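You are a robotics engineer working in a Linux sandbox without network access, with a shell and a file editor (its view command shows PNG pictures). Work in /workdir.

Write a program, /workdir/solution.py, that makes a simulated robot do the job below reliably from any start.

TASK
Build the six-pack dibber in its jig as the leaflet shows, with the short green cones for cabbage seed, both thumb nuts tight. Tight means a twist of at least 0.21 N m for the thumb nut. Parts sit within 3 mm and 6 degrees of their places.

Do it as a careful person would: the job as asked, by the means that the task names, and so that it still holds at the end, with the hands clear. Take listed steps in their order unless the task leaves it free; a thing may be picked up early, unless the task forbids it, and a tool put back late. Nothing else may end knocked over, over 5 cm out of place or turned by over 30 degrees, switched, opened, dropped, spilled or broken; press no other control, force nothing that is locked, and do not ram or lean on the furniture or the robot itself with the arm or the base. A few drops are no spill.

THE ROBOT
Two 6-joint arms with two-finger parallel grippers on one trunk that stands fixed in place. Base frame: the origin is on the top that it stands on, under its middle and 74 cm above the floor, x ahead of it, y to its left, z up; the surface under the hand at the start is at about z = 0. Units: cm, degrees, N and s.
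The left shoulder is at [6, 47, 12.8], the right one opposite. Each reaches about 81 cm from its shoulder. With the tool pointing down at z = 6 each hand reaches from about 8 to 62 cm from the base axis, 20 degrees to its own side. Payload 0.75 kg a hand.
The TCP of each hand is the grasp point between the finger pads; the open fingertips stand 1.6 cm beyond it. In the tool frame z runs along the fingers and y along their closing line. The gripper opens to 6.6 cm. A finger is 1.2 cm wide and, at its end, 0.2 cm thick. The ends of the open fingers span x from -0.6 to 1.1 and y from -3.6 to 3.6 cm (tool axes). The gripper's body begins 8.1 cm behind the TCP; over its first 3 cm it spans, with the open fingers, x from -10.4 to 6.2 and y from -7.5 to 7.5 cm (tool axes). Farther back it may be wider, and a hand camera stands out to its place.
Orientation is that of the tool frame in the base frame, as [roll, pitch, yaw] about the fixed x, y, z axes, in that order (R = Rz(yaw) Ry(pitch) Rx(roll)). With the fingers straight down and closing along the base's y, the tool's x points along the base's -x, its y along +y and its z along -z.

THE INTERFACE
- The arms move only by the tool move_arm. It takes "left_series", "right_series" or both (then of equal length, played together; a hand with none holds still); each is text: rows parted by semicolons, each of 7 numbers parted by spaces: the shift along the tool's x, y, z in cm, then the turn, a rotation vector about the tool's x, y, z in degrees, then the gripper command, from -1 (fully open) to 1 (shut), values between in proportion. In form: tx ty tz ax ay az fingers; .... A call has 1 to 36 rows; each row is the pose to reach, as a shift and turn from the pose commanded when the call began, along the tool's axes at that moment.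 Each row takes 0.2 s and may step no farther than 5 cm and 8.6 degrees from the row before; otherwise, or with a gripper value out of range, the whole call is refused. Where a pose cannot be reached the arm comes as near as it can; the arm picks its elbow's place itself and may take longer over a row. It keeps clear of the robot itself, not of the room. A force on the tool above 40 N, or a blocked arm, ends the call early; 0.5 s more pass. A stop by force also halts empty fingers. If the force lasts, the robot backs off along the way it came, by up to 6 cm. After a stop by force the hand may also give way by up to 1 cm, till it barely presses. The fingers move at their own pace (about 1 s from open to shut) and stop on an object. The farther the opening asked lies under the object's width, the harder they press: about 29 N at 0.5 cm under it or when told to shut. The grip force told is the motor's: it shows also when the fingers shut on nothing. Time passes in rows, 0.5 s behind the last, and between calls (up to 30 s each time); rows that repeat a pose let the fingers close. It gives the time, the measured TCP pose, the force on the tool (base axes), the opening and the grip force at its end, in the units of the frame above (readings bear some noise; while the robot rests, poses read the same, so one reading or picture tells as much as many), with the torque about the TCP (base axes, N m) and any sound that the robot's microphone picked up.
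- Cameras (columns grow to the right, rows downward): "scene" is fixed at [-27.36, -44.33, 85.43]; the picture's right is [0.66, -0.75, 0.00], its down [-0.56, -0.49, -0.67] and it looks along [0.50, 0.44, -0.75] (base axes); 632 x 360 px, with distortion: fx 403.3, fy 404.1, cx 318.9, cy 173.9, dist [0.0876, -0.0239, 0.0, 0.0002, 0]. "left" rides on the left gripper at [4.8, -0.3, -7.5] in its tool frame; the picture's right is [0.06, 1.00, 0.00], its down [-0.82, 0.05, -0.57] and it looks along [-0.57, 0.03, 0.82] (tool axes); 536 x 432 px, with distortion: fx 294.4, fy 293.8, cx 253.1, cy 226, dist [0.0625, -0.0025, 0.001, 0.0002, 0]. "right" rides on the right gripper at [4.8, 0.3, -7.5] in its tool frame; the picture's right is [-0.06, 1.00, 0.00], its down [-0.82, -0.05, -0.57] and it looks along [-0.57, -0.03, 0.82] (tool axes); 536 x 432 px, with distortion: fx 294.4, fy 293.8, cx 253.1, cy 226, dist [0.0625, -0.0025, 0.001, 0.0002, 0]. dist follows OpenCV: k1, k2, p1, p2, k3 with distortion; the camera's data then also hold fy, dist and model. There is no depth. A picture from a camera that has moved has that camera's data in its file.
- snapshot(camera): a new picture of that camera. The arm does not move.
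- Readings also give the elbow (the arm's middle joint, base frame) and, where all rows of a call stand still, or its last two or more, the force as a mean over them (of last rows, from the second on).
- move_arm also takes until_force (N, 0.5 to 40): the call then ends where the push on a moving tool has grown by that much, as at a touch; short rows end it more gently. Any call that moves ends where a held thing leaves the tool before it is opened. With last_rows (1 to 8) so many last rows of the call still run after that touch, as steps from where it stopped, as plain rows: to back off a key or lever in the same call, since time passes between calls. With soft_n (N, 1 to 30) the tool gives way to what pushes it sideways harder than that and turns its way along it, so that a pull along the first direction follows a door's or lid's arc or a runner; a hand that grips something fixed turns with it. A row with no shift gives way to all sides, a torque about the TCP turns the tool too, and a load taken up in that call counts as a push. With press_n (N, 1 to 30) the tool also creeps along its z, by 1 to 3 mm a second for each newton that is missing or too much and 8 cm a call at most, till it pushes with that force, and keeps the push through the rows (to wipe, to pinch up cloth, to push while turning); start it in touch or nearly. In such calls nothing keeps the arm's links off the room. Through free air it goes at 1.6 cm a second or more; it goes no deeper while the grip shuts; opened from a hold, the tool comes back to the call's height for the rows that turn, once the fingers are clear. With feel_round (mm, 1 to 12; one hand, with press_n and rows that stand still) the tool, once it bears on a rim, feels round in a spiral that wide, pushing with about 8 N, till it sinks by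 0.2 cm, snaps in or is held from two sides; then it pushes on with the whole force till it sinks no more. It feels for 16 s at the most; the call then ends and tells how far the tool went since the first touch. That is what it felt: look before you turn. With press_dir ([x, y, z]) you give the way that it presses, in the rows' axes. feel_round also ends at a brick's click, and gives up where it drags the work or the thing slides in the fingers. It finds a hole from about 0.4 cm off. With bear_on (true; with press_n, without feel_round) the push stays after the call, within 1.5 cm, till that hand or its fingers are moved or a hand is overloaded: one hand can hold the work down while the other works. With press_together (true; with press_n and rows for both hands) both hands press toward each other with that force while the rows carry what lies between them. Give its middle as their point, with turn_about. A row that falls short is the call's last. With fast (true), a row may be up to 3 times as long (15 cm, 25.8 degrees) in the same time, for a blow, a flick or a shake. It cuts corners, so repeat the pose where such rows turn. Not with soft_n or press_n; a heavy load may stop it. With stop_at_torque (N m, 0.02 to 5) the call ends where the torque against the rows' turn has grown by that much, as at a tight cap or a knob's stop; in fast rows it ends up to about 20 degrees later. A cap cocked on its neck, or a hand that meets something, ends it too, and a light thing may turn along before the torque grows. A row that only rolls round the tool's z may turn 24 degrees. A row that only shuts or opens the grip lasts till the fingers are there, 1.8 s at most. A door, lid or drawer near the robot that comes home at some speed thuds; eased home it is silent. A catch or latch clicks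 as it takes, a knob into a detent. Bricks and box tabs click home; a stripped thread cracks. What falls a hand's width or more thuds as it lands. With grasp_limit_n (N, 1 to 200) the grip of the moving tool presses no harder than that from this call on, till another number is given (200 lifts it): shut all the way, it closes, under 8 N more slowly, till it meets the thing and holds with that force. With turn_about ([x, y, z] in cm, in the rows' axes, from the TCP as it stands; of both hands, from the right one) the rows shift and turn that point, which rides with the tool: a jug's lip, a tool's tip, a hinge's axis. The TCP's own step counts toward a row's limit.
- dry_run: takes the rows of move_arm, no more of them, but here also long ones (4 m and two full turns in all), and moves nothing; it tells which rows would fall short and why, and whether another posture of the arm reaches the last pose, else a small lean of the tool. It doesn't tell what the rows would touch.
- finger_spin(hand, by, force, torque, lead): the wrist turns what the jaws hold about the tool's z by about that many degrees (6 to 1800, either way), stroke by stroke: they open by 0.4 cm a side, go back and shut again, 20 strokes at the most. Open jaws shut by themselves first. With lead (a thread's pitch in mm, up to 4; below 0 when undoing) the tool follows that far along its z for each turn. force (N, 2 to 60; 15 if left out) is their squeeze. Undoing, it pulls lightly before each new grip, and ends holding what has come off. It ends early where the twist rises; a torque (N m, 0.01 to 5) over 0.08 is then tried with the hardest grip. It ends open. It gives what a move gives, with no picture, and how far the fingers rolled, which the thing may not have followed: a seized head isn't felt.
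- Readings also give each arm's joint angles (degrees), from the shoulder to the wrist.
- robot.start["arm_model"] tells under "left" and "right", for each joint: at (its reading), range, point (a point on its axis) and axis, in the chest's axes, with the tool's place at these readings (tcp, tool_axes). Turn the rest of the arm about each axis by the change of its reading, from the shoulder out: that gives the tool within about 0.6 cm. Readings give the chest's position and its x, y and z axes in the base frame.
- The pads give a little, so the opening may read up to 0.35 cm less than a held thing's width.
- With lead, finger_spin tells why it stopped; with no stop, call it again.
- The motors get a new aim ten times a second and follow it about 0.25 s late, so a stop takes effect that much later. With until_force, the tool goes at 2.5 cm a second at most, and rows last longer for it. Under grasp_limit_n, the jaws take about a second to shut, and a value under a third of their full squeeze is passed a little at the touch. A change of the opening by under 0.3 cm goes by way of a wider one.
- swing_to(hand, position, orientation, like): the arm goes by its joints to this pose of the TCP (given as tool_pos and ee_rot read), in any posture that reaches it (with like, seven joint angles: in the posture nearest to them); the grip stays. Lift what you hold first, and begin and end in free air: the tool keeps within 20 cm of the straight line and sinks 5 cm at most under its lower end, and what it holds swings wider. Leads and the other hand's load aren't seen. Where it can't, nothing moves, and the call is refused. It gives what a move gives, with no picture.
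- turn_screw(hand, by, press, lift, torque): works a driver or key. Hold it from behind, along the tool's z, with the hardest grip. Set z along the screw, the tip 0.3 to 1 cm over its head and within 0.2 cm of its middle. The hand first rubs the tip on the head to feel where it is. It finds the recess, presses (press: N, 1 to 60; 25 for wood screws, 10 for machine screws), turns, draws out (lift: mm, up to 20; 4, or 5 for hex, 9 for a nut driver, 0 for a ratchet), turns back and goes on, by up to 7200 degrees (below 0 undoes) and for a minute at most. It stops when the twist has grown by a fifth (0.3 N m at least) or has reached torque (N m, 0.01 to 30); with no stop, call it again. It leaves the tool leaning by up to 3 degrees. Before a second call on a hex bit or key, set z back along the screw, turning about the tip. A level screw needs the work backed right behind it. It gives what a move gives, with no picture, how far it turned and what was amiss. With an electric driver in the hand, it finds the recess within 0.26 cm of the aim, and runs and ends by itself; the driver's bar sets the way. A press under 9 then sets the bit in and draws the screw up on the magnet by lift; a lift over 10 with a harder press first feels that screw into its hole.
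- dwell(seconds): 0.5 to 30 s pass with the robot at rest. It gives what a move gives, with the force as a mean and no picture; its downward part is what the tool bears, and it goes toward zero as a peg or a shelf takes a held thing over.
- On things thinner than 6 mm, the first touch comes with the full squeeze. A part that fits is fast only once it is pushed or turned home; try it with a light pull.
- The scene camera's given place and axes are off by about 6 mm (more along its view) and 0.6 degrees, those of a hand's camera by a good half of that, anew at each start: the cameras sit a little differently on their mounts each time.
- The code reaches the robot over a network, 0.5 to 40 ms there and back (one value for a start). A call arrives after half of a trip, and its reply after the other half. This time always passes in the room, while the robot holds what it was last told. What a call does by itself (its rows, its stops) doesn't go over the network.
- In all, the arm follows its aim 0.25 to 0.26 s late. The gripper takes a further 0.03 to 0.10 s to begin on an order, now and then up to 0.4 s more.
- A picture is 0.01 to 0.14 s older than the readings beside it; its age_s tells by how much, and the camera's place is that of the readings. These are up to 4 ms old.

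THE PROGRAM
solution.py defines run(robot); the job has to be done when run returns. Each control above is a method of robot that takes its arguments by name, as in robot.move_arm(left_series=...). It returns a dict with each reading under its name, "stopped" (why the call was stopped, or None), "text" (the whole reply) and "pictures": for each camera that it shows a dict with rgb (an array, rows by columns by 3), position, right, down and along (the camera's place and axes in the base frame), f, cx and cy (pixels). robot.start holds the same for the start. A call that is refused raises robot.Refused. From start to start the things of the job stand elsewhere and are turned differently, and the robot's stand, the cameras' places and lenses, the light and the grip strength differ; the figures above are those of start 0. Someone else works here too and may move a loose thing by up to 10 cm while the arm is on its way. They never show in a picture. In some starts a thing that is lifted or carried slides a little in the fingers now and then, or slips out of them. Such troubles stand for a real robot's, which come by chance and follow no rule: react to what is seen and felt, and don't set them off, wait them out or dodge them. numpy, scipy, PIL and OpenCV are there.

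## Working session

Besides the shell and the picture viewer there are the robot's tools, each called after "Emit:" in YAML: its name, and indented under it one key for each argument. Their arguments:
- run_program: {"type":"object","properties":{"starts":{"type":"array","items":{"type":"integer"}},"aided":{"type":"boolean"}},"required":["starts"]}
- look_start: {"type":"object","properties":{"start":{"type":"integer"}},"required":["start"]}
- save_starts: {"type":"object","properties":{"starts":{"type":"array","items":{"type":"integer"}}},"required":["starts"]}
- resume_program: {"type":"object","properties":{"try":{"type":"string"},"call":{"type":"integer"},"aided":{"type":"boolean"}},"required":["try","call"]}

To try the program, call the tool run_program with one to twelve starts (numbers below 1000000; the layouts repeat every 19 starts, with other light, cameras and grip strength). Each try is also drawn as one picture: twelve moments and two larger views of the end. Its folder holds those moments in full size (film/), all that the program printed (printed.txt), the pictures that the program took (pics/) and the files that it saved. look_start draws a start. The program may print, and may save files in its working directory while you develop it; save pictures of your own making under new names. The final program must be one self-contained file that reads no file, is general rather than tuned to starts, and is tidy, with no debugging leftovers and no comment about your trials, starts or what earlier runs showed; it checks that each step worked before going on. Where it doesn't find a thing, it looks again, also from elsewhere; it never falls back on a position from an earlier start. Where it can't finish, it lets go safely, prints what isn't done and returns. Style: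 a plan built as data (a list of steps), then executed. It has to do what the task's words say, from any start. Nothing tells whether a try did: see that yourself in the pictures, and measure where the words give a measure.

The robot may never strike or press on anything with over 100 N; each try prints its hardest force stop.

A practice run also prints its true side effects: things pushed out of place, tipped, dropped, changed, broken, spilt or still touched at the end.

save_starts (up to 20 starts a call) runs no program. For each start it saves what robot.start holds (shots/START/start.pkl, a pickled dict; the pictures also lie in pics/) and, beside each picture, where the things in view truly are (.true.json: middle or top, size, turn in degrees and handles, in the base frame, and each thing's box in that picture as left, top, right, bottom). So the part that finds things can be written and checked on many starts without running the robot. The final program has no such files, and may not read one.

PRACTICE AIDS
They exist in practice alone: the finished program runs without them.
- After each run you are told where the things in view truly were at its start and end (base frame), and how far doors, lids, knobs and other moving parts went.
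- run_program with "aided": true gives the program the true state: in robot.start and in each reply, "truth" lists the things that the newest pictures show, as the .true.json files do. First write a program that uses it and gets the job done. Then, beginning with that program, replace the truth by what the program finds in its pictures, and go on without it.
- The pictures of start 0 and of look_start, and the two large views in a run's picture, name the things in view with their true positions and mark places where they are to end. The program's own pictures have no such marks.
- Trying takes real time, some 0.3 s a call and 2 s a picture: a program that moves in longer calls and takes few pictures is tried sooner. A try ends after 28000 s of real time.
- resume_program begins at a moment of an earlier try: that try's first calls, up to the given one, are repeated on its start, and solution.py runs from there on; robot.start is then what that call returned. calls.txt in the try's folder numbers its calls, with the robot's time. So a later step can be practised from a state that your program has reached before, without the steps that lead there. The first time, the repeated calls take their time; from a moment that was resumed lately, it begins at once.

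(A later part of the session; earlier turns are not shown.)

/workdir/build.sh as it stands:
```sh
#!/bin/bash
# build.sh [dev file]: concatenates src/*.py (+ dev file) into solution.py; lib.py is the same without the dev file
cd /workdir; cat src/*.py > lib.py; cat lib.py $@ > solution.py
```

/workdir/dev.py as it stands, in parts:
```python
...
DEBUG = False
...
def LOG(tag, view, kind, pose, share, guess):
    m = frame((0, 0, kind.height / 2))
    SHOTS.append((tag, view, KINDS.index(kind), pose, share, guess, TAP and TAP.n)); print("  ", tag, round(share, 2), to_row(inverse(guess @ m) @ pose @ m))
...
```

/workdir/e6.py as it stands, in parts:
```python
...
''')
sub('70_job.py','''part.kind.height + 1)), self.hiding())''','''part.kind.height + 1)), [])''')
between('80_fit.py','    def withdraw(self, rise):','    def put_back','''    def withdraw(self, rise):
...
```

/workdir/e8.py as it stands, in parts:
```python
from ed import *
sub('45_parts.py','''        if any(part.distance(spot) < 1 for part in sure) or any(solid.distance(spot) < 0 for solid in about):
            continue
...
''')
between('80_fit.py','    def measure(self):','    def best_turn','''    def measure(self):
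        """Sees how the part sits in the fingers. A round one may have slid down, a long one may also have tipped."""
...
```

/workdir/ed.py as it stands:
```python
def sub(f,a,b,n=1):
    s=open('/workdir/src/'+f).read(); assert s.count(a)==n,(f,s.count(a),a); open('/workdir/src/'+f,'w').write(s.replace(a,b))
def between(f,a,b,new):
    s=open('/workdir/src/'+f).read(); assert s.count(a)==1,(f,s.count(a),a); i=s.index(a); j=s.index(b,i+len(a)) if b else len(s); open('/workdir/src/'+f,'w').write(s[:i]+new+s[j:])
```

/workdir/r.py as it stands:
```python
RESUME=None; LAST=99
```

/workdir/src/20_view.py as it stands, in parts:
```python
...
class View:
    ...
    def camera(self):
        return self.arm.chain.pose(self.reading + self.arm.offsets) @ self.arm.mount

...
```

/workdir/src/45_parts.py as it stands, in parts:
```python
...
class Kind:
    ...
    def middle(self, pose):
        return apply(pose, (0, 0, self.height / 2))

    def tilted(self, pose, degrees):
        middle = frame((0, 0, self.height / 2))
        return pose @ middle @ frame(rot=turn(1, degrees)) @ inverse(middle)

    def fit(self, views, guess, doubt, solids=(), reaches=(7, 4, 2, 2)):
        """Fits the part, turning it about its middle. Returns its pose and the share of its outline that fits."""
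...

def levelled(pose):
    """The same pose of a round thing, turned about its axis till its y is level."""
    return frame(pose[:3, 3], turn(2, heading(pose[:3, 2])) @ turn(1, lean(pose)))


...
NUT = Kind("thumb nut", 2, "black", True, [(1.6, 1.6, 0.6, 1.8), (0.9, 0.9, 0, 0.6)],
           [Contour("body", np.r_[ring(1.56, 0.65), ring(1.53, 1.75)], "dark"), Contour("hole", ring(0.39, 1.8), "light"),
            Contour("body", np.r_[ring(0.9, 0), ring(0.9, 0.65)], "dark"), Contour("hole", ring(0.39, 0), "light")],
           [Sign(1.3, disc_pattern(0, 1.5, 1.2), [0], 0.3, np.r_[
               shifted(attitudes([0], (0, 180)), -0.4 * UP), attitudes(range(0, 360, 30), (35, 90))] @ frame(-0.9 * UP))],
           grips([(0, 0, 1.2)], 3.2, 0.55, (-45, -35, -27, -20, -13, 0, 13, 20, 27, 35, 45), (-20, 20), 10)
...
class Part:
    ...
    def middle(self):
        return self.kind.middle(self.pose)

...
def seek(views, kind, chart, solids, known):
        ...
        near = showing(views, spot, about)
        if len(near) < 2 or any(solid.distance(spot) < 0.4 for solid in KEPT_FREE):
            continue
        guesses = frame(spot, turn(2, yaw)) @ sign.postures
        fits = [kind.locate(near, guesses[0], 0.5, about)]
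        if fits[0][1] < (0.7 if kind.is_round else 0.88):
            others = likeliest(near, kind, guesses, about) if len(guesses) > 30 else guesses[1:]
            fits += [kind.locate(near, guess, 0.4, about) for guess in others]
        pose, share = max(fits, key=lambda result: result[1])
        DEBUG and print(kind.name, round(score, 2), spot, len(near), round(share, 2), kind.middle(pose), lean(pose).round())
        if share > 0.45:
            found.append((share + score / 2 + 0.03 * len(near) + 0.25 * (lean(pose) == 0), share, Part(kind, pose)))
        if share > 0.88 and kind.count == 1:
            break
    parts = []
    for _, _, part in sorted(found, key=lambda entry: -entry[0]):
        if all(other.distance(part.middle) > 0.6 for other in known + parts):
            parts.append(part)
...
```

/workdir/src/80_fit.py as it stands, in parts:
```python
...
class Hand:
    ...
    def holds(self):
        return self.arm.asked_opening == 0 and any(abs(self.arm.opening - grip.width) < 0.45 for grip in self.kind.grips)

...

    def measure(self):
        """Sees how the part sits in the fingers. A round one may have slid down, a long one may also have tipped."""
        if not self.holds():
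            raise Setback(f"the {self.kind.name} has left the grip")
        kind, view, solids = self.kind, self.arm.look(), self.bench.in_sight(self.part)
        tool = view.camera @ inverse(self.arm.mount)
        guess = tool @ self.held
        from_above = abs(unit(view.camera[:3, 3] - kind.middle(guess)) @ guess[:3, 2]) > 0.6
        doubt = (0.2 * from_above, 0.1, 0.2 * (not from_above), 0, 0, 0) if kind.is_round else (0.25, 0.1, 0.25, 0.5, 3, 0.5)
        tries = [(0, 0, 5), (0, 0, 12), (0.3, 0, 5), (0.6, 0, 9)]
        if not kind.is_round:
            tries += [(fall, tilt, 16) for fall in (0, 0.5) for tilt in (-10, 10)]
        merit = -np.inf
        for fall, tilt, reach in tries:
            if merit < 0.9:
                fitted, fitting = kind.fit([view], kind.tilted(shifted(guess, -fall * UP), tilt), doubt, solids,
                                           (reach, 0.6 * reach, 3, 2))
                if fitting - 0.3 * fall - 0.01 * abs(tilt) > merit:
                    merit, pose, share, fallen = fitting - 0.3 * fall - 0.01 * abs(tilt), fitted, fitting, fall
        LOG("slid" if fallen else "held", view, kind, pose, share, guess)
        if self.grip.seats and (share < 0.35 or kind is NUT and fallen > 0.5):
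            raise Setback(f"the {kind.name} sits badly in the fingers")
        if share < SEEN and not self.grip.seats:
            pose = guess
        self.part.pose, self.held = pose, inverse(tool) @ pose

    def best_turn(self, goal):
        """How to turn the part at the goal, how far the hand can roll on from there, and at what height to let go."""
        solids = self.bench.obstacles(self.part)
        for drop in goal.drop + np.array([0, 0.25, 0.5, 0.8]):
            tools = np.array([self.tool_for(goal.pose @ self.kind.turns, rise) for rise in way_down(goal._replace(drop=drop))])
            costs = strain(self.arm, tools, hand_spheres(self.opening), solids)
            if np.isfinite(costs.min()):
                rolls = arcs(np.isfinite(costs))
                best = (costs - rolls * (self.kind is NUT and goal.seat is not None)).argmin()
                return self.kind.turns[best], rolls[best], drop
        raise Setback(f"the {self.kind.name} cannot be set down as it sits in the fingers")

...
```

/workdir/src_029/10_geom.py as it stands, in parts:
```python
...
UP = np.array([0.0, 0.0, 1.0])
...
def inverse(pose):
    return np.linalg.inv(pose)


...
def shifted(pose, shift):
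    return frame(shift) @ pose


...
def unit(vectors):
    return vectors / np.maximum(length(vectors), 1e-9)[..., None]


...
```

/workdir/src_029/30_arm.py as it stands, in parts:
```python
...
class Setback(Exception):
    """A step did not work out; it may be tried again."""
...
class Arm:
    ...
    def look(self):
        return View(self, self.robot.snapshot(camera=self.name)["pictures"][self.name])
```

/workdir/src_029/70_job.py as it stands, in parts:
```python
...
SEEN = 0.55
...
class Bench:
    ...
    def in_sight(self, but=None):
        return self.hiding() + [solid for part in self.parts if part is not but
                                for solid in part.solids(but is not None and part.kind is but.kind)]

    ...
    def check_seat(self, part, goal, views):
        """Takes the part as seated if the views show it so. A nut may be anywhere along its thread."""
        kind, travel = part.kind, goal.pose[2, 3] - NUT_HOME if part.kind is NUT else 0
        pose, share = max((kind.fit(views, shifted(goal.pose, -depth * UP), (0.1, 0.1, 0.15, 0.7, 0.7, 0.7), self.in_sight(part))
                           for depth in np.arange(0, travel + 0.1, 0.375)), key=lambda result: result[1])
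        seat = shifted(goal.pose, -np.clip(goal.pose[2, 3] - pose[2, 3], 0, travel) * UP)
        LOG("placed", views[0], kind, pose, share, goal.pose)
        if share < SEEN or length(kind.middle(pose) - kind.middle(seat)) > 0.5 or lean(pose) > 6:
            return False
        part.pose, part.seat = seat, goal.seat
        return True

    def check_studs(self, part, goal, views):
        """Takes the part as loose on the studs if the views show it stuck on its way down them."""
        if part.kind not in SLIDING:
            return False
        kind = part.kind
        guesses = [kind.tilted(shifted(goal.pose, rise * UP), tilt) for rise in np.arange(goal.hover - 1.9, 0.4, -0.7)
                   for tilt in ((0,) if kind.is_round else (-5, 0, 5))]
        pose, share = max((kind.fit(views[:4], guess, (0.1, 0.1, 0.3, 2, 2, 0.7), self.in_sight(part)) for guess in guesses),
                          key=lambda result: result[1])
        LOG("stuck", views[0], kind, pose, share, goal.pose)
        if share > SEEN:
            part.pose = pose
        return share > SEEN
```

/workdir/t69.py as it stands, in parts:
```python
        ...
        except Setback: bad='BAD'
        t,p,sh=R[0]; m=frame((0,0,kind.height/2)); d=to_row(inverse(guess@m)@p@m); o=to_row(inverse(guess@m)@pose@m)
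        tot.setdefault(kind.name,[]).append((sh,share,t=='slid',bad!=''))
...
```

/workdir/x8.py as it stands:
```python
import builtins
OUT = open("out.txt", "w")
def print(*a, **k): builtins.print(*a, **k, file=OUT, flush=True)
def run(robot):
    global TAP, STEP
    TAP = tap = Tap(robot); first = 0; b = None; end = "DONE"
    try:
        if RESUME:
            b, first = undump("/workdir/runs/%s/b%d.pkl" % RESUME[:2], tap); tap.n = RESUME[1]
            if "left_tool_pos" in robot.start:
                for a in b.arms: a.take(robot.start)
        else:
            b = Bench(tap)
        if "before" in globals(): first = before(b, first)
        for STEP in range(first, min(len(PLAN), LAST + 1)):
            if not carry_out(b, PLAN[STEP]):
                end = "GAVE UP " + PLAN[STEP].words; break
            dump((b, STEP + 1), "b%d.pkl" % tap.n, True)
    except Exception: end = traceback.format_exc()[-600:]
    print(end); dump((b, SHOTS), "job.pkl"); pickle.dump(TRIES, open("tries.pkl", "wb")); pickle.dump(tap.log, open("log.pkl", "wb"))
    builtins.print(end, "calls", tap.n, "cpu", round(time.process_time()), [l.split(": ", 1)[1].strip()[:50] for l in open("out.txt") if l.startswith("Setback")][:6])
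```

```bash
cd /workdir; cat > e9.py <<'E'
from ed import *
between('80_fit.py','    def measure(self):','    def best_turn','''    def measure(self):
        """Sees how the part sits in the fingers. It may have slid down in them, and a long one may have tipped."""
        if not self.holds():
            raise Setback(f"the {self.kind.name} has left the grip")
        kind, view, solids = self.kind, self.arm.look(), self.bench.in_sight(self.part)
        tool = view.camera @ inverse(self.arm.mount)
        guess = tool @ self.held
        if kind.is_round:
            from_above = abs(unit(view.camera[:3, 3] - kind.middle(guess)) @ guess[:3, 2]) > 0.6
            doubt = wider = (0.2 * from_above, 0.1, 0.2 * (not from_above), 0, 0, 0)
            slides = [shifted(guess, -fall * UP) for fall in (0, 0.3, 0.6)]
        else:
            doubt, wider = (0.2, 0.1, 0.2, 0.5, 2, 0.5), (0.3, 0.1, 0.3, 1, 5, 1)
            slides = [kind.tilted(shifted(guess, -fall * UP), tilt) for fall in (0, 0.5) for tilt in (0, -10, 10)]
        pose, share = best_fit(kind.fit([view], guess, doubt, solids, reaches) for reaches in ((12, 7, 4, 2), (4, 3, 2)))
        LOG("held", view, kind, pose, share, guess)
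        if share < 0.85:
            slid, better = best_fit(kind.fit([view], slide, wider, solids, (16, 10, 6, 3, 2)) for slide in slides)
            LOG("slid", view, kind, slid, better, guess)
            if better > max(share + 0.12, 0.85 if kind.is_round else SEEN):
                pose, share = slid, 0 if kind is NUT and guess[2, 3] - slid[2, 3] > 0.5 else better
        if share < 0.35 and self.grip.seats:
            raise Setback(f"the {kind.name} sits badly in the fingers")
        if share < SEEN and not self.grip.seats:
            pose = guess
        self.part.pose, self.held = pose, inverse(tool) @ pose

''')
sub('45_parts.py','''def levelled(pose):''','''def best_fit(fits):
    return max(fits, key=lambda result: result[1])


def levelled(pose):''')
sub('45_parts.py','''max(fits, key=lambda result: result[1])
        DEBUG''','''best_fit(fits)
        DEBUG''')
sub('70_job.py','''        pose, share = max((kind.fit(views, shifted(goal.pose, -depth * UP), (0.1, 0.1, 0.15, 0.7, 0.7, 0.7), self.in_sight(part))
                           for depth in np.arange(0, travel + 0.1, 0.375)), key=lambda result: result[1])
''','''        pose, share = best_fit(kind.fit(views, shifted(goal.pose, -depth * UP), (0.1, 0.1, 0.15, 0.7, 0.7, 0.7), self.in_sight(part))
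                               for depth in np.arange(0, travel + 0.1, 0.375))
''')
sub('70_job.py','''        pose, share = max((kind.fit(views[:4], guess, (0.1, 0.1, 0.3, 2, 2, 0.7), self.in_sight(part)) for guess in guesses),
                          key=lambda result: result[1])
''','''        pose, share = best_fit(kind.fit(views[:4], guess, (0.1, 0.1, 0.3, 2, 2, 0.7), self.in_sight(part)) for guess in guesses)
''')
E
python3 e9.py; sed -i 's/t,p,sh=R\[0\];/t,p,sh=("slid" if h.part.pose is R[-1][1] and len(R)>1 else "held"),h.part.pose,[x[2] for x in R if x[1] is h.part.pose or bad][0];/' t69.py; python3 t69.py 029 | sed 's/  */ /g' | tail -28
```

```text
029 56 105 cone held new 0.50 [-0. 0. -0.] old 1.00 [ 0.2 -0.3 1. ] 
029 56 237 cone held new 0.21 [-0. -0. -0.] old 0.56 [-0.4 0.6 5.1] BAD
029 56 239 cone held new 0.78 [-0.4 0. 0. ] old 0.99 [ 0. 0.2 -4.6] 
029 59 149 cone held new 0.90 [-0. 0. -0.] old 0.91 [-0.2 0.3 1.9] 
029 60 77 cone slid new 0.95 [ 0.2 -0.3 -0. ] old 0.76 [ 0. -0. -0.] 
029 60 175 cone held new 0.63 [-0. 0. 0.] old 1.00 [-0.6 -0.5 12.4] 
029 60 209 cone slid new 0.90 [ 0.6 -0.4 0. ] old 0.67 [ 0. -0.1 0. ] 
029 60 215 cone held new 0.69 [0. 0. 0.] old 0.96 [ 0.5 -0.3 5.3] 
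029 61 192 cone slid new 0.97 [-0.1 -0.3 -0. ] old 0.56 [-0. 0. -0.] 
029 61 194 cone slid new 1.00 [-0.1 -0.3 0. ] old 0.81 [-0. 0. 0.] 
029 61 197 cone slid new 1.00 [-0.1 -0.3 0. ] old 0.81 [ 0.1 -0. 0. ] 
029 61 333 nut held new 0.57 [ 0. 0. -0.] old 0.63 [ 0.1 0.2 -6.7] 
029 61 336 nut held new 0.46 [ 0. 0. -0.] old 0.59 [-0. 0.3 3.9] 
029 62 278 acer held new 0.98 [-0.2 0. 0. ] old 1.00 [ 0.3 -0.5 -2.6] 
029 63 329 nut held new 0.67 [-0. 0. 0.] old 0.70 [ 0. 0. -3.7] 
029 65 131 cone slid new 1.00 [-0.1 -0.3 0. ] old 0.72 [-0.1 0. 0. ] 
029 65 263 acer held new 0.73 [ 0. 0. -0.] old 0.74 [ 0.1 -0.2 -0.1] 
029 65 637 nut held new 0.61 [-0. 0. -0.] old 0.61 [-0.1 -0. -0. ] BAD
029 65 639 nut held new 0.56 [ 0. -0. 0.] old 0.74 [ 0.2 -0.7 3.1] 
029 65 685 nut held new 0.69 [-0. 0. -0.] old 0.69 [ 0.1 0. -0. ] BAD
029 65 687 nut held new 0.53 [ 0.1 -0. 0. ] old 0.79 [ 0.2 -0.5 3. ] 
029 66 151 cone held new 0.97 [ 0. -0. 0.] old 1.00 [ 0.1 -0.1 2.6] 
029 66 303 ndle held new 0.93 [0. 0. 0.2] old 0.92 [0.1 0.3 3.2] 
short cone 221 [0.95 0.95 0.03 0. ]
keeper plate 58 [0.98 0.99 0. 0. ]
spacer 66 [0.9 0.9 0.02 0. ]
handle 48 [0.92 0.92 0.06 0. ]
thumb nut 73 [0.86 0.86 0. 0.03]
```

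```bash
cd /workdir; ./build.sh dev.py r.py x8.py; python3 -m pyflakes lib.py 2>/dev/null | grep -v "LOG\|DEBUG\|SHOTS\|TAP\|TRIES"; python3 -c "exec(open('solution.py').read())"
```

```text
(no output)
```

Emit:
run_program:
  starts: [68,69,70,71,72,73,74,75,77,78,79,84]
  aided: true

```text
start 68: the program ran to its end; ended at 1434 s after 780 calls; force stops 0; side effects: none; picture: runs/030_start68/film.png
truly, at the start (base frame, cm): short cone middle [42.0, 26.3, 2.0], turned -43.0 degrees; short cone middle [46.2, -2.9, 2.0], turned 86.0 degrees; short cone middle [24.3, -24.3, 0.8], turned 46.0 degrees; short cone middle [43.1, 19.3, 2.0], turned -123.0 degrees; short cone middle [20.1, 19.4, 2.0], turned -98.0 degrees; short cone middle [23.6, 14.7, 2.0], turned 52.0 degrees; keeper plate middle [44.8, -35.0, 0.6], turned 90.0 degrees; dibber handle middle [30.8, -36.7, 1.0], turned -104.0 degrees; spacer middle [13.8, -17.7, 2.0], turned 129.0 degrees; spacer middle [42.6, -7.4, 2.0], turned 55.0 degrees; thumb nut middle [45.3, 8.9, 0.9], turned -17.0 degrees; thumb nut middle [5.6, -29.0, 0.9], turned -17.0 degrees; long cone middle [30.6, 19.3, 4.1], turned -90.0 degrees; dibber plate middle [35.0, -10.0, 9.7], turned -90.0 degrees; long cone middle [35.4, 23.9, 4.1], turned -90.0 degrees; cone block middle [33.0, 17.0, 3.1], turned -90.0 degrees
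truly, at the end (base frame, cm): short cone middle [32.9, -6.0, 4.7], turned 139.0 degrees; short cone middle [32.9, -10.0, 4.7], turned 21.0 degrees; short cone middle [33.0, -14.0, 4.7], turned -155.0 degrees; short cone middle [37.1, -5.9, 4.7], turned 80.0 degrees; keeper plate middle [35.0, -10.0, 7.3], turned 89.0 degrees; dibber handle middle [35.0, -10.0, 12.9], turned -91.0 degrees; spacer middle [35.1, -2.6, 9.9], turned 158.0 degrees; spacer middle [34.9, -17.4, 9.9], turned 157.0 degrees; thumb nut middle [35.1, -2.6, 14.8], turned 43.0 degrees; thumb nut middle [34.9, -17.4, 14.7], turned -72.0 degrees; long cone middle [35.4, 23.9, 4.1], turned -90.0 degrees; long cone middle [30.6, 19.3, 4.1], turned -90.0 degrees; cone block middle [33.0, 17.0, 3.1], turned -90.0 degrees
DONE calls 780 cpu 70 []

start 69: the program ran to its end; ended at 1807 s after 1020 calls; force stops 0; side effects: none; picture: runs/030_start69/film.png
truly, at the start (base frame, cm): short cone middle [31.5, 34.1, 2.0], turned 157.0 degrees; short cone middle [50.2, 21.3, 2.0], turned 94.0 degrees; short cone middle [28.2, 12.3, 2.0], turned -121.0 degrees; short cone middle [32.1, -4.3, 2.0], turned -145.0 degrees; short cone middle [30.5, 20.9, 2.0], turned 115.0 degrees; short cone middle [46.7, 11.6, 2.0], turned 51.0 degrees; keeper plate middle [31.8, -29.5, 0.6], turned 82.0 degrees; dibber handle middle [39.9, -35.4, 1.0], turned -91.0 degrees; spacer middle [53.1, -6.9, 2.0], turned 47.0 degrees; spacer middle [14.0, -24.0, 2.0], turned -15.0 degrees; thumb nut middle [49.0, 18.8, 0.9], turned 57.0 degrees; thumb nut middle [24.3, -11.3, 0.9], turned -176.0 degrees; dibber plate middle [40.0, -5.0, 9.7], turned -90.0 degrees; long cone middle [34.9, 25.2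, 4.1], turned -92.0 degrees; cone block middle [37.2, 22.8, 3.1], turned -92.0 degrees; long cone middle [39.8, 29.6, 4.1], turned -92.0 degrees
truly, at the end (base frame, cm): short cone middle [38.0, -0.9, 4.7], turned -127.0 degrees; short cone middle [37.9, -9.1, 4.7], turned 33.0 degrees; short cone middle [38.0, -5.0, 4.7], turned -17.0 degrees; keeper plate middle [40.0, -4.9, 7.3], turned -91.0 degrees; dibber handle middle [40.1, -4.9, 12.9], turned -91.0 degrees; spacer middle [40.1, 2.5, 9.9], turned 10.0 degrees; spacer middle [39.9, -12.3, 9.9], turned 72.0 degrees; thumb nut middle [40.1, 2.4, 14.8], turned 102.0 degrees; thumb nut middle [39.9, -12.4, 14.7], turned -142.0 degrees; long cone middle [39.8, 29.6, 4.1], turned -92.0 degrees; long cone middle [34.9, 25.2, 4.1], turned -92.0 degrees; cone block middle [37.2, 22.8, 3.1], turned -92.0 degrees
DONE calls 1020 cpu 83 ['the short cone is not where it was']

start 70: the program ran to its end; ended at 1997 s after 1259 calls; force stops 0; side effects: none; picture: runs/030_start70/film.png
truly, at the start (base frame, cm): short cone middle [51.9, 25.3, 2.0], turned -175.0 degrees; short cone middle [38.2, 44.0, 2.0], turned 127.0 degrees; short cone middle [49.7, 14.4, 2.0], turned -82.0 degrees; short cone middle [31.5, 0.5, 2.0], turned 144.0 degrees; short cone middle [28.1, 27.6, 2.0], turned -155.0 degrees; short cone middle [26.5, 39.8, 2.0], turned -57.0 degrees; keeper plate middle [29.9, -25.9, 0.6], turned -85.0 degrees; dibber handle middle [55.7, -31.0, 1.0], turned -173.0 degrees; spacer middle [17.9, -23.3, 2.0], turned 74.0 degrees; spacer middle [50.1, -3.6, 2.0], turned 169.0 degrees; thumb nut middle [14.9, -1.8, 0.9], turned -125.0 degrees; thumb nut middle [50.1,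 10.1, 0.9], turned -17.0 degrees; dibber plate middle [40.0, 5.0, 9.7], turned -90.0 degrees; long cone middle [35.6, 34.3, 4.1], turned -90.0 degrees; cone block middle [38.0, 32.0, 3.1], turned -90.0 degrees; long cone middle [40.4, 38.9, 4.1], turned -90.0 degrees
truly, at the end (base frame, cm): short cone middle [38.0, 5.1, 4.7], turned 48.0 degrees; short cone middle [37.9, 9.1, 4.7], turned -94.0 degrees; keeper plate middle [40.0, 5.1, 7.3], turned 89.0 degrees; dibber handle middle [40.0, 5.0, 12.9], turned -91.0 degrees; spacer middle [39.9, -2.4, 9.8], turned 89.0 degrees; spacer middle [40.2, 12.4, 9.9], turned 118.0 degrees; thumb nut middle [39.9, -2.4, 14.7], turned 47.0 degrees; thumb nut middle [40.1, 12.4, 14.8], turned -119.0 degrees; long cone middle [40.4, 38.9, 4.1], turned -90.0 degrees; long cone middle [35.6, 34.3, 4.1], turned -90.0 degrees; cone block middle [38.0, 32.0, 3.1], turned -90.0 degrees
DONE calls 1259 cpu 71 ['the handle sits badly in the fingers']

start 71: the program ran to its end; ended at 1806 s after 1220 calls; force stops 0; side effects: none; picture: runs/030_start71/film.png
truly, at the start (base frame, cm): short cone middle [10.6, 21.8, 2.0], turned 104.0 degrees; short cone middle [30.4, 11.5, 2.0], turned 103.0 degrees; short cone middle [31.2, 28.5, 2.0], turned -97.0 degrees; short cone middle [14.2, 14.3, 2.0], turned 163.0 degrees; short cone middle [17.1, 34.1, 2.0], turned 16.0 degrees; short cone middle [16.8, 5.6, 2.0], turned -59.0 degrees; keeper plate middle [12.2, -31.3, 0.6], turned 51.0 degrees; dibber handle middle [28.4, -30.9, 1.0], turned 79.0 degrees; spacer middle [34.4, -23.3, 2.0], turned -24.0 degrees; spacer middle [45.9, -28.0, 2.0], turned 172.0 degrees; thumb nut middle [5.4, -11.2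, 0.9], turned -85.0 degrees; thumb nut middle [36.2, -15.8, 0.9], turned 64.0 degrees; dibber plate middle [25.0, -5.0, 9.7], turned -90.0 degrees; leaflet middle [52.8, 0.8, 13.3], turned -89.0 degrees; cone block middle [23.0, 22.0, 3.1], turned -90.0 degrees; long cone middle [20.6, 24.3, 4.1], turned -90.0 degrees
truly, at the end (base frame, cm): short cone middle [22.9, -9.0, 4.7], turned 151.0 degrees; short cone middle [23.0, -0.8, 4.7], turned -77.0 degrees; short cone middle [22.9, -4.8, 4.7], turned -80.0 degrees; keeper plate middle [25.0, -4.9, 7.3], turned 89.0 degrees; dibber handle middle [25.1, -4.9, 12.9], turned 89.0 degrees; spacer middle [24.9, -12.3, 9.9], turned 64.0 degrees; spacer middle [25.1, 2.5, 9.9], turned -130.0 degrees; thumb nut middle [24.9, -12.4, 14.7], turned 33.0 degrees; thumb nut middle [25.1, 2.4, 14.8], turned -37.0 degrees; long cone middle [25.4, 28.9, 4.1], turned -90.0 degrees; long cone middle [20.6, 24.3, 4.1], turned -90.0 degrees; cone block middle [23.0, 22.0, 3.1], turned -90.0 degrees
DONE calls 1220 cpu 79 []

start 72: the program ran to its end; ended at 1638 s after 918 calls; force stops 0; side effects: none; picture: runs/030_start72/film.png
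truly, at the start (base frame, cm): short cone middle [20.2, 40.1, 2.0], turned -115.0 degrees; short cone middle [39.1, 12.9, 2.0], turned 36.0 degrees; short cone middle [40.0, 35.7, 2.0], turned 146.0 degrees; short cone middle [18.6, 3.5, 2.0], turned -107.0 degrees; short cone middle [41.1, 6.8, 2.0], turned -128.0 degrees; short cone middle [38.6, 20.0, 2.0], turned 125.0 degrees; keeper plate middle [47.1, -29.6, 0.6], turned 122.0 degrees; dibber handle middle [28.2, -20.8, 1.0], turned 9.0 degrees; spacer middle [22.5, 5.2, 2.0], turned -161.0 degrees; spacer middle [20.7, 15.1, 2.0], turned 146.0 degrees; thumb nut middle [38.7, 27.1, 0.9], turned 132.0 degrees; thumb nut middle [15.7, -31.4, 0.9], turned 44.0 degrees; long cone middle [25.6, 34.3, 4.1], turned -90.0 degrees; cone block middle [28.0, 32.0, 3.1], turned -90.0 degrees; long cone middle [30.4, 38.9, 4.1], turned -90.0 degrees; dibber plate middle [30.0, 5.0, 9.7], turned -90.0 degrees
truly, at the end (base frame, cm): short cone middle [28.0, 9.2, 4.7], turned -83.0 degrees; short cone middle [27.9, 1.0, 4.7], turned -31.0 degrees; short cone middle [27.9, 5.1, 4.7], turned -134.0 degrees; keeper plate middle [30.0, 5.1, 7.3], turned 90.0 degrees; dibber handle middle [30.1, 5.2, 12.9], turned 90.0 degrees; spacer middle [30.0, -2.3, 9.9], turned -68.0 degrees; spacer middle [30.0, 12.5, 9.9], turned -172.0 degrees; thumb nut middle [30.0, 12.5, 14.8], turned -124.0 degrees; thumb nut middle [30.0, -2.3, 14.8], turned 142.0 degrees; long cone middle [30.4, 38.9, 4.1], turned -90.0 degrees; long cone middle [25.6, 34.3, 4.1], turned -90.0 degrees; cone block middle [28.0, 32.0, 3.1], turned -90.0 degrees
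DONE calls 918 cpu 78 ['stopped in row 10 (left hand): the held thing left', 'the thumb nut is not where it was', 'the thumb nut is not where it was']

start 73: the program ran to its end; ended at 1743 s after 1060 calls; force stops 0; side effects: none; picture: runs/030_start73/film.png
truly, at the start (base frame, cm): short cone middle [24.9, 26.0, 2.0], turned 5.0 degrees; short cone middle [31.7, -3.1, 2.0], turned -154.0 degrees; short cone middle [47.8, 3.5, 2.0], turned -7.0 degrees; short cone middle [32.9, 2.4, 2.0], turned -159.0 degrees; short cone middle [46.5, 35.5, 2.0], turned -14.0 degrees; short cone middle [51.0, 11.9, 2.0], turned -176.0 degrees; keeper plate middle [23.8, -24.0, 0.6], turned 42.0 degrees; dibber handle middle [38.1, -31.3, 1.0], turned 105.0 degrees; spacer middle [41.2, -15.9, 2.0], turned -138.0 degrees; spacer middle [52.8, 3.8, 2.0], turned 94.0 degrees; thumb nut middle [51.2, -12.9, 0.9], turned -76.0 degrees; thumb nut middle [18.7, 0.8, 0.9], turned -71.0 degrees; dibber plate middle [40.0, 5.0, 9.7], turned -90.0 degrees; long cone middle [35.6, 34.3, 4.1], turned -90.0 degrees; cone block middle [38.0, 32.0, 3.1], turned -90.0 degrees; long cone middle [40.4, 38.9, 4.1], turned -90.0 degrees
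truly, at the end (base frame, cm): short cone middle [38.0, 5.0, 4.7], turned -68.0 degrees; short cone middle [38.1, 9.2, 4.7], turned -66.0 degrees; keeper plate middle [40.0, 5.1, 7.3], turned -90.0 degrees; dibber handle middle [40.0, 5.0, 12.9], turned 89.0 degrees; spacer middle [39.9, -2.3, 9.9], turned -116.0 degrees; spacer middle [40.1, 12.5, 9.9], turned 89.0 degrees; thumb nut middle [39.9, -2.4, 14.8], turned -54.0 degrees; thumb nut middle [40.1, 12.4, 14.8], turned 61.0 degrees; long cone middle [40.4, 38.9, 4.1], turned -90.0 degrees; long cone middle [35.6, 34.3, 4.1], turned -90.0 degrees; cone block middle [38.0, 32.0, 3.1], turned -90.0 degrees
DONE calls 1060 cpu 79 ['the thumb nut is not where it was']

start 74: the program ran to its end; ended at 1742 s after 1010 calls; force stops 0; side effects: none; picture: runs/030_start74/film.png
truly, at the start (base frame, cm): short cone middle [30.3, 34.2, 2.0], turned -91.0 degrees; short cone middle [30.6, -3.5, 2.0], turned -127.0 degrees; short cone middle [51.6, 19.2, 2.0], turned 35.0 degrees; short cone middle [32.0, 4.6, 2.0], turned 31.0 degrees; short cone middle [46.2, 25.4, 2.0], turned -132.0 degrees; keeper plate middle [16.8, -27.3, 0.6], turned -37.0 degrees; dibber handle middle [19.5, -2.5, 1.0], turned 45.0 degrees; spacer middle [54.3, -21.0, 2.0], turned -119.0 degrees; spacer middle [30.2, -25.6, 2.0], turned -137.0 degrees; thumb nut middle [29.8, -17.7, 0.9], turned 169.0 degrees; thumb nut middle [50.4, 10.6, 0.9], turned -112.0 degrees; dibber plate middle [40.0, 5.0, 9.7], turned -90.0 degrees; long cone middle [35.6, 34.3, 4.1], turned -90.0 degrees; cone block middle [38.0, 32.0, 3.1], turned -90.0 degrees; long cone middle [40.4, 38.9, 4.1], turned -90.0 degrees; leaflet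 middle [68.7, -0.9, 13.3], turned -88.0 degrees
truly, at the end (base frame, cm): short cone middle [38.1, 9.3, 4.7], turned -16.0 degrees; short cone middle [38.0, 5.2, 4.7], turned -47.0 degrees; keeper plate middle [40.0, 5.1, 7.3], turned 90.0 degrees; dibber handle middle [40.1, 5.1, 12.9], turned 89.0 degrees; spacer middle [40.0, -2.3, 9.9], turned -68.0 degrees; spacer middle [40.1, 12.5, 9.9], turned 156.0 degrees; thumb nut middle [39.9, -2.4, 14.8], turned 172.0 degrees; thumb nut middle [40.1, 12.4, 14.8], turned -32.0 degrees; long cone middle [40.4, 38.9, 4.1], turned -90.0 degrees; long cone middle [35.6, 34.3, 4.1], turned -90.0 degrees; cone block middle [38.0, 32.0, 3.1], turned -90.0 degrees
DONE calls 1010 cpu 74 ['the short cone is not where it was']

start 75: the program ran to its end; ended at 1956 s after 1121 calls; force stops 0; side effects: none; picture: runs/030_start75/film.png
truly, at the start (base frame, cm): short cone middle [29.8, 28.0, 2.0], turned 144.0 degrees; short cone middle [51.0, 30.4, 2.0], turned -160.0 degrees; short cone middle [38.6, 18.1, 2.0], turned -75.0 degrees; short cone middle [45.9, 29.6, 2.0], turned 112.0 degrees; short cone middle [38.4, 46.6, 2.0], turned 173.0 degrees; short cone middle [27.3, 34.8, 2.0], turned -155.0 degrees; keeper plate middle [31.6, -31.9, 0.6], turned 118.0 degrees; dibber handle middle [46.1, -32.3, 1.0], turned 112.0 degrees; spacer middle [27.4, 3.0, 2.0], turned -29.0 degrees; spacer middle [16.5, -4.3, 2.0], turned -27.0 degrees; thumb nut middle [26.1, 9.0, 0.9], turned -34.0 degrees; thumb nut middle [30.5, -12.5, 0.9], turned 1.0 degrees; dibber plate middle [40.0, 5.0, 9.7], turned -90.0 degrees; long cone middle [33.9, 33.4, 4.1], turned -88.0 degrees; cone block middle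 [36.4, 31.2, 3.1], turned -88.0 degrees; long cone middle [38.6, 38.2, 4.1], turned -88.0 degrees
truly, at the end (base frame, cm): short cone middle [37.9, 5.0, 4.7], turned 66.0 degrees; short cone middle [37.9, 9.2, 4.7], turned -166.0 degrees; short cone middle [38.0, 1.1, 4.7], turned 137.0 degrees; keeper plate middle [40.0, 5.1, 7.3], turned -91.0 degrees; dibber handle middle [40.0, 5.1, 12.9], turned -91.0 degrees; spacer middle [40.1, 12.5, 9.9], turned -15.0 degrees; spacer middle [39.9, -2.3, 9.9], turned -48.0 degrees; thumb nut middle [40.0, 12.5, 14.8], turned -110.0 degrees; thumb nut middle [39.9, -2.3, 14.7], turned -74.0 degrees; long cone middle [38.6, 38.2, 4.1], turned -88.0 degrees; long cone middle [33.9, 33.4, 4.1], turned -88.0 degrees; cone block middle [36.4, 31.2, 3.1], turned -88.0 degrees
DONE calls 1121 cpu 173 ['the short cone is not where it was', 'the short cone is not in its place', 'a short cone had to be tipped over or pushed out i']

start 77: the program ran to its end; ended at 1768 s after 910 calls; force stops 0; side effects: none; picture: runs/030_start77/film.png
truly, at the start (base frame, cm): short cone middle [37.6, 29.4, 2.0], turned 10.0 degrees; short cone middle [42.0, 11.2, 2.0], turned 45.0 degrees; short cone middle [13.5, 12.6, 2.0], turned 81.0 degrees; short cone middle [36.4, 20.2, 1.7], turned 63.0 degrees; short cone middle [22.3, 10.7, 2.0], turned 136.0 degrees; short cone middle [33.3, -17.2, 2.0], turned 102.0 degrees; keeper plate middle [47.3, -29.6, 0.6], turned -82.0 degrees; dibber handle middle [37.4, -33.2, 1.0], turned 71.0 degrees; spacer middle [12.5, -15.2, 2.0], turned 139.0 degrees; spacer middle [17.6, -2.3, 2.0], turned 143.0 degrees; thumb nut middle [38.9, 22.0, 0.9], turned 117.0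 degrees; thumb nut middle [28.2, -43.1, 0.9], turned -137.0 degrees; dibber plate middle [30.0, -5.0, 9.7], turned -90.0 degrees; long cone middle [25.6, 24.3, 4.1], turned -90.0 degrees; cone block middle [28.0, 22.0, 3.1], turned -90.0 degrees; long cone middle [30.4, 28.9, 4.1], turned -90.0 degrees
truly, at the end (base frame, cm): short cone middle [28.0, -5.0, 4.7], turned 41.0 degrees; short cone middle [28.0, -0.9, 4.7], turned -118.0 degrees; keeper plate middle [30.0, -5.0, 7.3], turned -91.0 degrees; dibber handle middle [30.1, -5.0, 12.9], turned 89.0 degrees; spacer middle [29.9, -12.3, 9.9], turned -158.0 degrees; spacer middle [30.1, 2.4, 9.9], turned -178.0 degrees; thumb nut middle [30.1, 2.4, 14.8], turned -109.0 degrees; thumb nut middle [29.9, -12.4, 14.8], turned 94.0 degrees; long cone middle [30.4, 28.9, 4.1], turned -90.0 degrees; long cone middle [25.6, 24.3, 4.1], turned -90.0 degrees; cone block middle [28.0, 22.0, 3.1], turned -90.0 degrees
DONE calls 910 cpu 158 ['the thumb nut is not where it was', 'the thumb nut is not where it was']

start 78: the program ran to its end; ended at 1598 s after 924 calls; force stops 0; side effects: none; picture: runs/030_start78/film.png
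truly, at the start (base frame, cm): short cone middle [37.7, 8.5, 2.0], turned -110.0 degrees; short cone middle [15.0, 6.5, 2.0], turned 90.0 degrees; short cone middle [25.8, 4.4, 1.4], turned 33.0 degrees; short cone middle [34.2, 28.7, 2.0], turned -59.0 degrees; short cone middle [42.3, -5.7, 2.0], turned 104.0 degrees; short cone middle [19.8, -6.8, 2.0], turned 146.0 degrees; keeper plate middle [21.8, -41.4, 0.6], turned -97.0 degrees; dibber handle middle [36.7, -48.2, 1.0], turned 49.0 degrees; spacer middle [27.7, -28.6, 2.0], turned 42.0 degrees; spacer middle [11.3, -21.3, 2.0], turned -166.0 degrees; thumb nut middle [18.7, 2.1, 0.9], turned 179.0 degrees; thumb nut middle [20.9, -24.9, 0.9], turned 101.0 degrees; dibber plate middle [30.0, -10.0, 9.7], turned -90.0 degrees; long cone middle [25.6, 19.3, 4.1], turned -90.0 degrees; cone block middle [28.0, 17.0, 3.1], turned -90.0 degrees; long cone middle [30.4, 23.9, 4.1], turned -90.0 degrees
truly, at the end (base frame, cm): short cone middle [28.0, -10.0, 4.7], turned -73.0 degrees; short cone middle [28.0, -6.0, 4.7], turned 40.0 degrees; short cone middle [27.9, -14.0, 4.7], turned 41.0 degrees; keeper plate middle [30.1, -10.0, 7.3], turned -91.0 degrees; dibber handle middle [30.0, -10.0, 12.9], turned 89.0 degrees; spacer middle [29.9, -17.4, 9.9], turned 113.0 degrees; spacer middle [30.1, -2.6, 9.9], turned -110.0 degrees; thumb nut middle [30.1, -2.6, 14.8], turned 51.0 degrees; thumb nut middle [29.9, -17.4, 14.8], turned -85.0 degrees; long cone middle [30.4, 23.9, 4.1], turned -90.0 degrees; long cone middle [25.6, 19.3, 4.1], turned -90.0 degrees; cone block middle [28.0, 17.0, 3.1], turned -90.0 degrees
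DONE calls 924 cpu 83 ['the thumb nut is not where it was']

start 79: the program ran to its end; ended at 971 s after 453 calls; force stops 0; side effects: none; picture: runs/030_start79/film.png
truly, at the start (base frame, cm): short cone middle [3.1, 21.7, 2.0], turned 162.0 degrees; short cone middle [25.0, 16.0, 2.0], turned 54.0 degrees; short cone middle [-1.2, 16.2, 2.0], turned -166.0 degrees; short cone middle [6.0, 33.3, 2.0], turned 170.0 degrees; short cone middle [25.4, -5.6, 2.0], turned -109.0 degrees; short cone middle [4.3, 8.4, 2.0], turned -77.0 degrees; keeper plate middle [36.5, -36.9, 0.6], turned -40.0 degrees; dibber handle middle [13.1, -32.5, 1.0], turned -59.0 degrees; spacer middle [-7.2, -8.5, 2.0], turned 49.0 degrees; spacer middle [1.5, -13.3, 2.0], turned 124.0 degrees; thumb nut middle [24.9, -19.6, 0.9], turned -31.0 degrees; thumb nut middle [25.3, 3.8, 0.9], turned -170.0 degrees; leaflet middle [39.6, -0.9, 13.3], turned -92.0 degrees; dibber plate middle [15.0, -5.0, 9.7], turned -90.0 degrees; long cone middle [15.4, 28.9, 4.1], turned -90.0 degrees; cone block middle [13.0, 22.0, 3.1], turned -90.0 degrees
truly, at the end (base frame, cm): short cone middle [17.1, -9.0, 4.7], turned -166.0 degrees; short cone middle [17.1, -4.9, 4.7], turned 75.0 degrees; short cone middle [17.2, -0.8, 4.7], turned -125.0 degrees; keeper plate middle [15.1, -5.0, 7.3], turned 90.0 degrees; dibber handle middle [15.1, -5.0, 12.9], turned -90.0 degrees; spacer middle [15.1, -12.3, 9.9], turned -68.0 degrees; spacer middle [15.1, 2.5, 9.9], turned 157.0 degrees; thumb nut middle [0.6, -7.9, 0.9], turned -85.0 degrees; thumb nut middle [15.1, 2.5, 15.4], turned -31.0 degrees; dibber plate middle [15.1, -4.9, 9.7], turned -90.0 degrees; cone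 block middle [13.0, 22.0, 3.1], turned -90.0 degrees; long cone middle [10.6, 24.3, 4.1], turned -90.0 degrees; long cone middle [15.4, 28.9, 4.1], turned -90.0 degrees; leaflet middle [39.6, -0.9, 13.3], turned -92.0 degrees
GAVE UP run the first thumb nut down calls 451 cpu 110 ['the thumb nut is not where it was', 'the arm fell short', 'the arm fell short', 'the arm fell short']

start 84: the program ran to its end; ended at 1573 s after 831 calls; force stops 0; side effects: none; picture: runs/030_start84/film.png
truly, at the start (base frame, cm): short cone middle [14.5, 29.2, 2.0], turned -72.0 degrees; short cone middle [32.5, 11.7, 1.4], turned 80.0 degrees; short cone middle [36.4, 9.9, 2.0], turned -45.0 degrees; short cone middle [20.9, 14.2, 2.0], turned 18.0 degrees; short cone middle [31.6, 18.1, 2.0], turned 81.0 degrees; keeper plate middle [17.8, -25.6, 0.6], turned -85.0 degrees; dibber handle middle [35.4, -11.5, 1.0], turned 96.0 degrees; spacer middle [30.8, -34.7, 2.0], turned 127.0 degrees; spacer middle [26.8, -18.2, 2.0], turned 48.0 degrees; thumb nut middle [32.0, -26.8, 0.9], turned -170.0 degrees; thumb nut middle [8.1, -19.7, 0.9], turned -31.0 degrees; dibber plate middle [25.0, 0.0, 9.7], turned -90.0 degrees; long cone middle [25.1, 30.5, 4.1], turned -81.0 degrees; cone block middle [27.8, 28.6, 3.1], turned -81.0 degrees; leaflet middle [53.0, 2.5, 13.3], turned -82.0 degrees; long cone middle [29.2, 35.8, 4.1], turned -81.0 degrees
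truly, at the end (base frame, cm): short cone middle [23.0, 4.1, 4.7], turned -162.0 degrees; short cone middle [23.0, 0.0, 4.7], turned -61.0 degrees; short cone middle [22.9, -4.1, 4.7], turned 20.0 degrees; keeper plate middle [25.0, -0.1, 7.3], turned -91.0 degrees; dibber handle middle [25.1, 0.0, 12.9], turned 89.0 degrees; spacer middle [24.9, -7.4, 9.9], turned -146.0 degrees; spacer middle [25.1, 7.4, 9.9], turned 41.0 degrees; thumb nut middle [24.9, -7.4, 14.8], turned 19.0 degrees; thumb nut middle [25.1, 7.4, 14.8], turned 29.0 degrees; long cone middle [29.2, 35.8, 4.1], turned -81.0 degrees; long cone middle [25.1, 30.5, 4.1], turned -81.0 degrees; cone block middle [27.8, 28.6, 3.1], turned -81.0 degrees
DONE calls 831 cpu 169 ['the short cone is not in its place']
```

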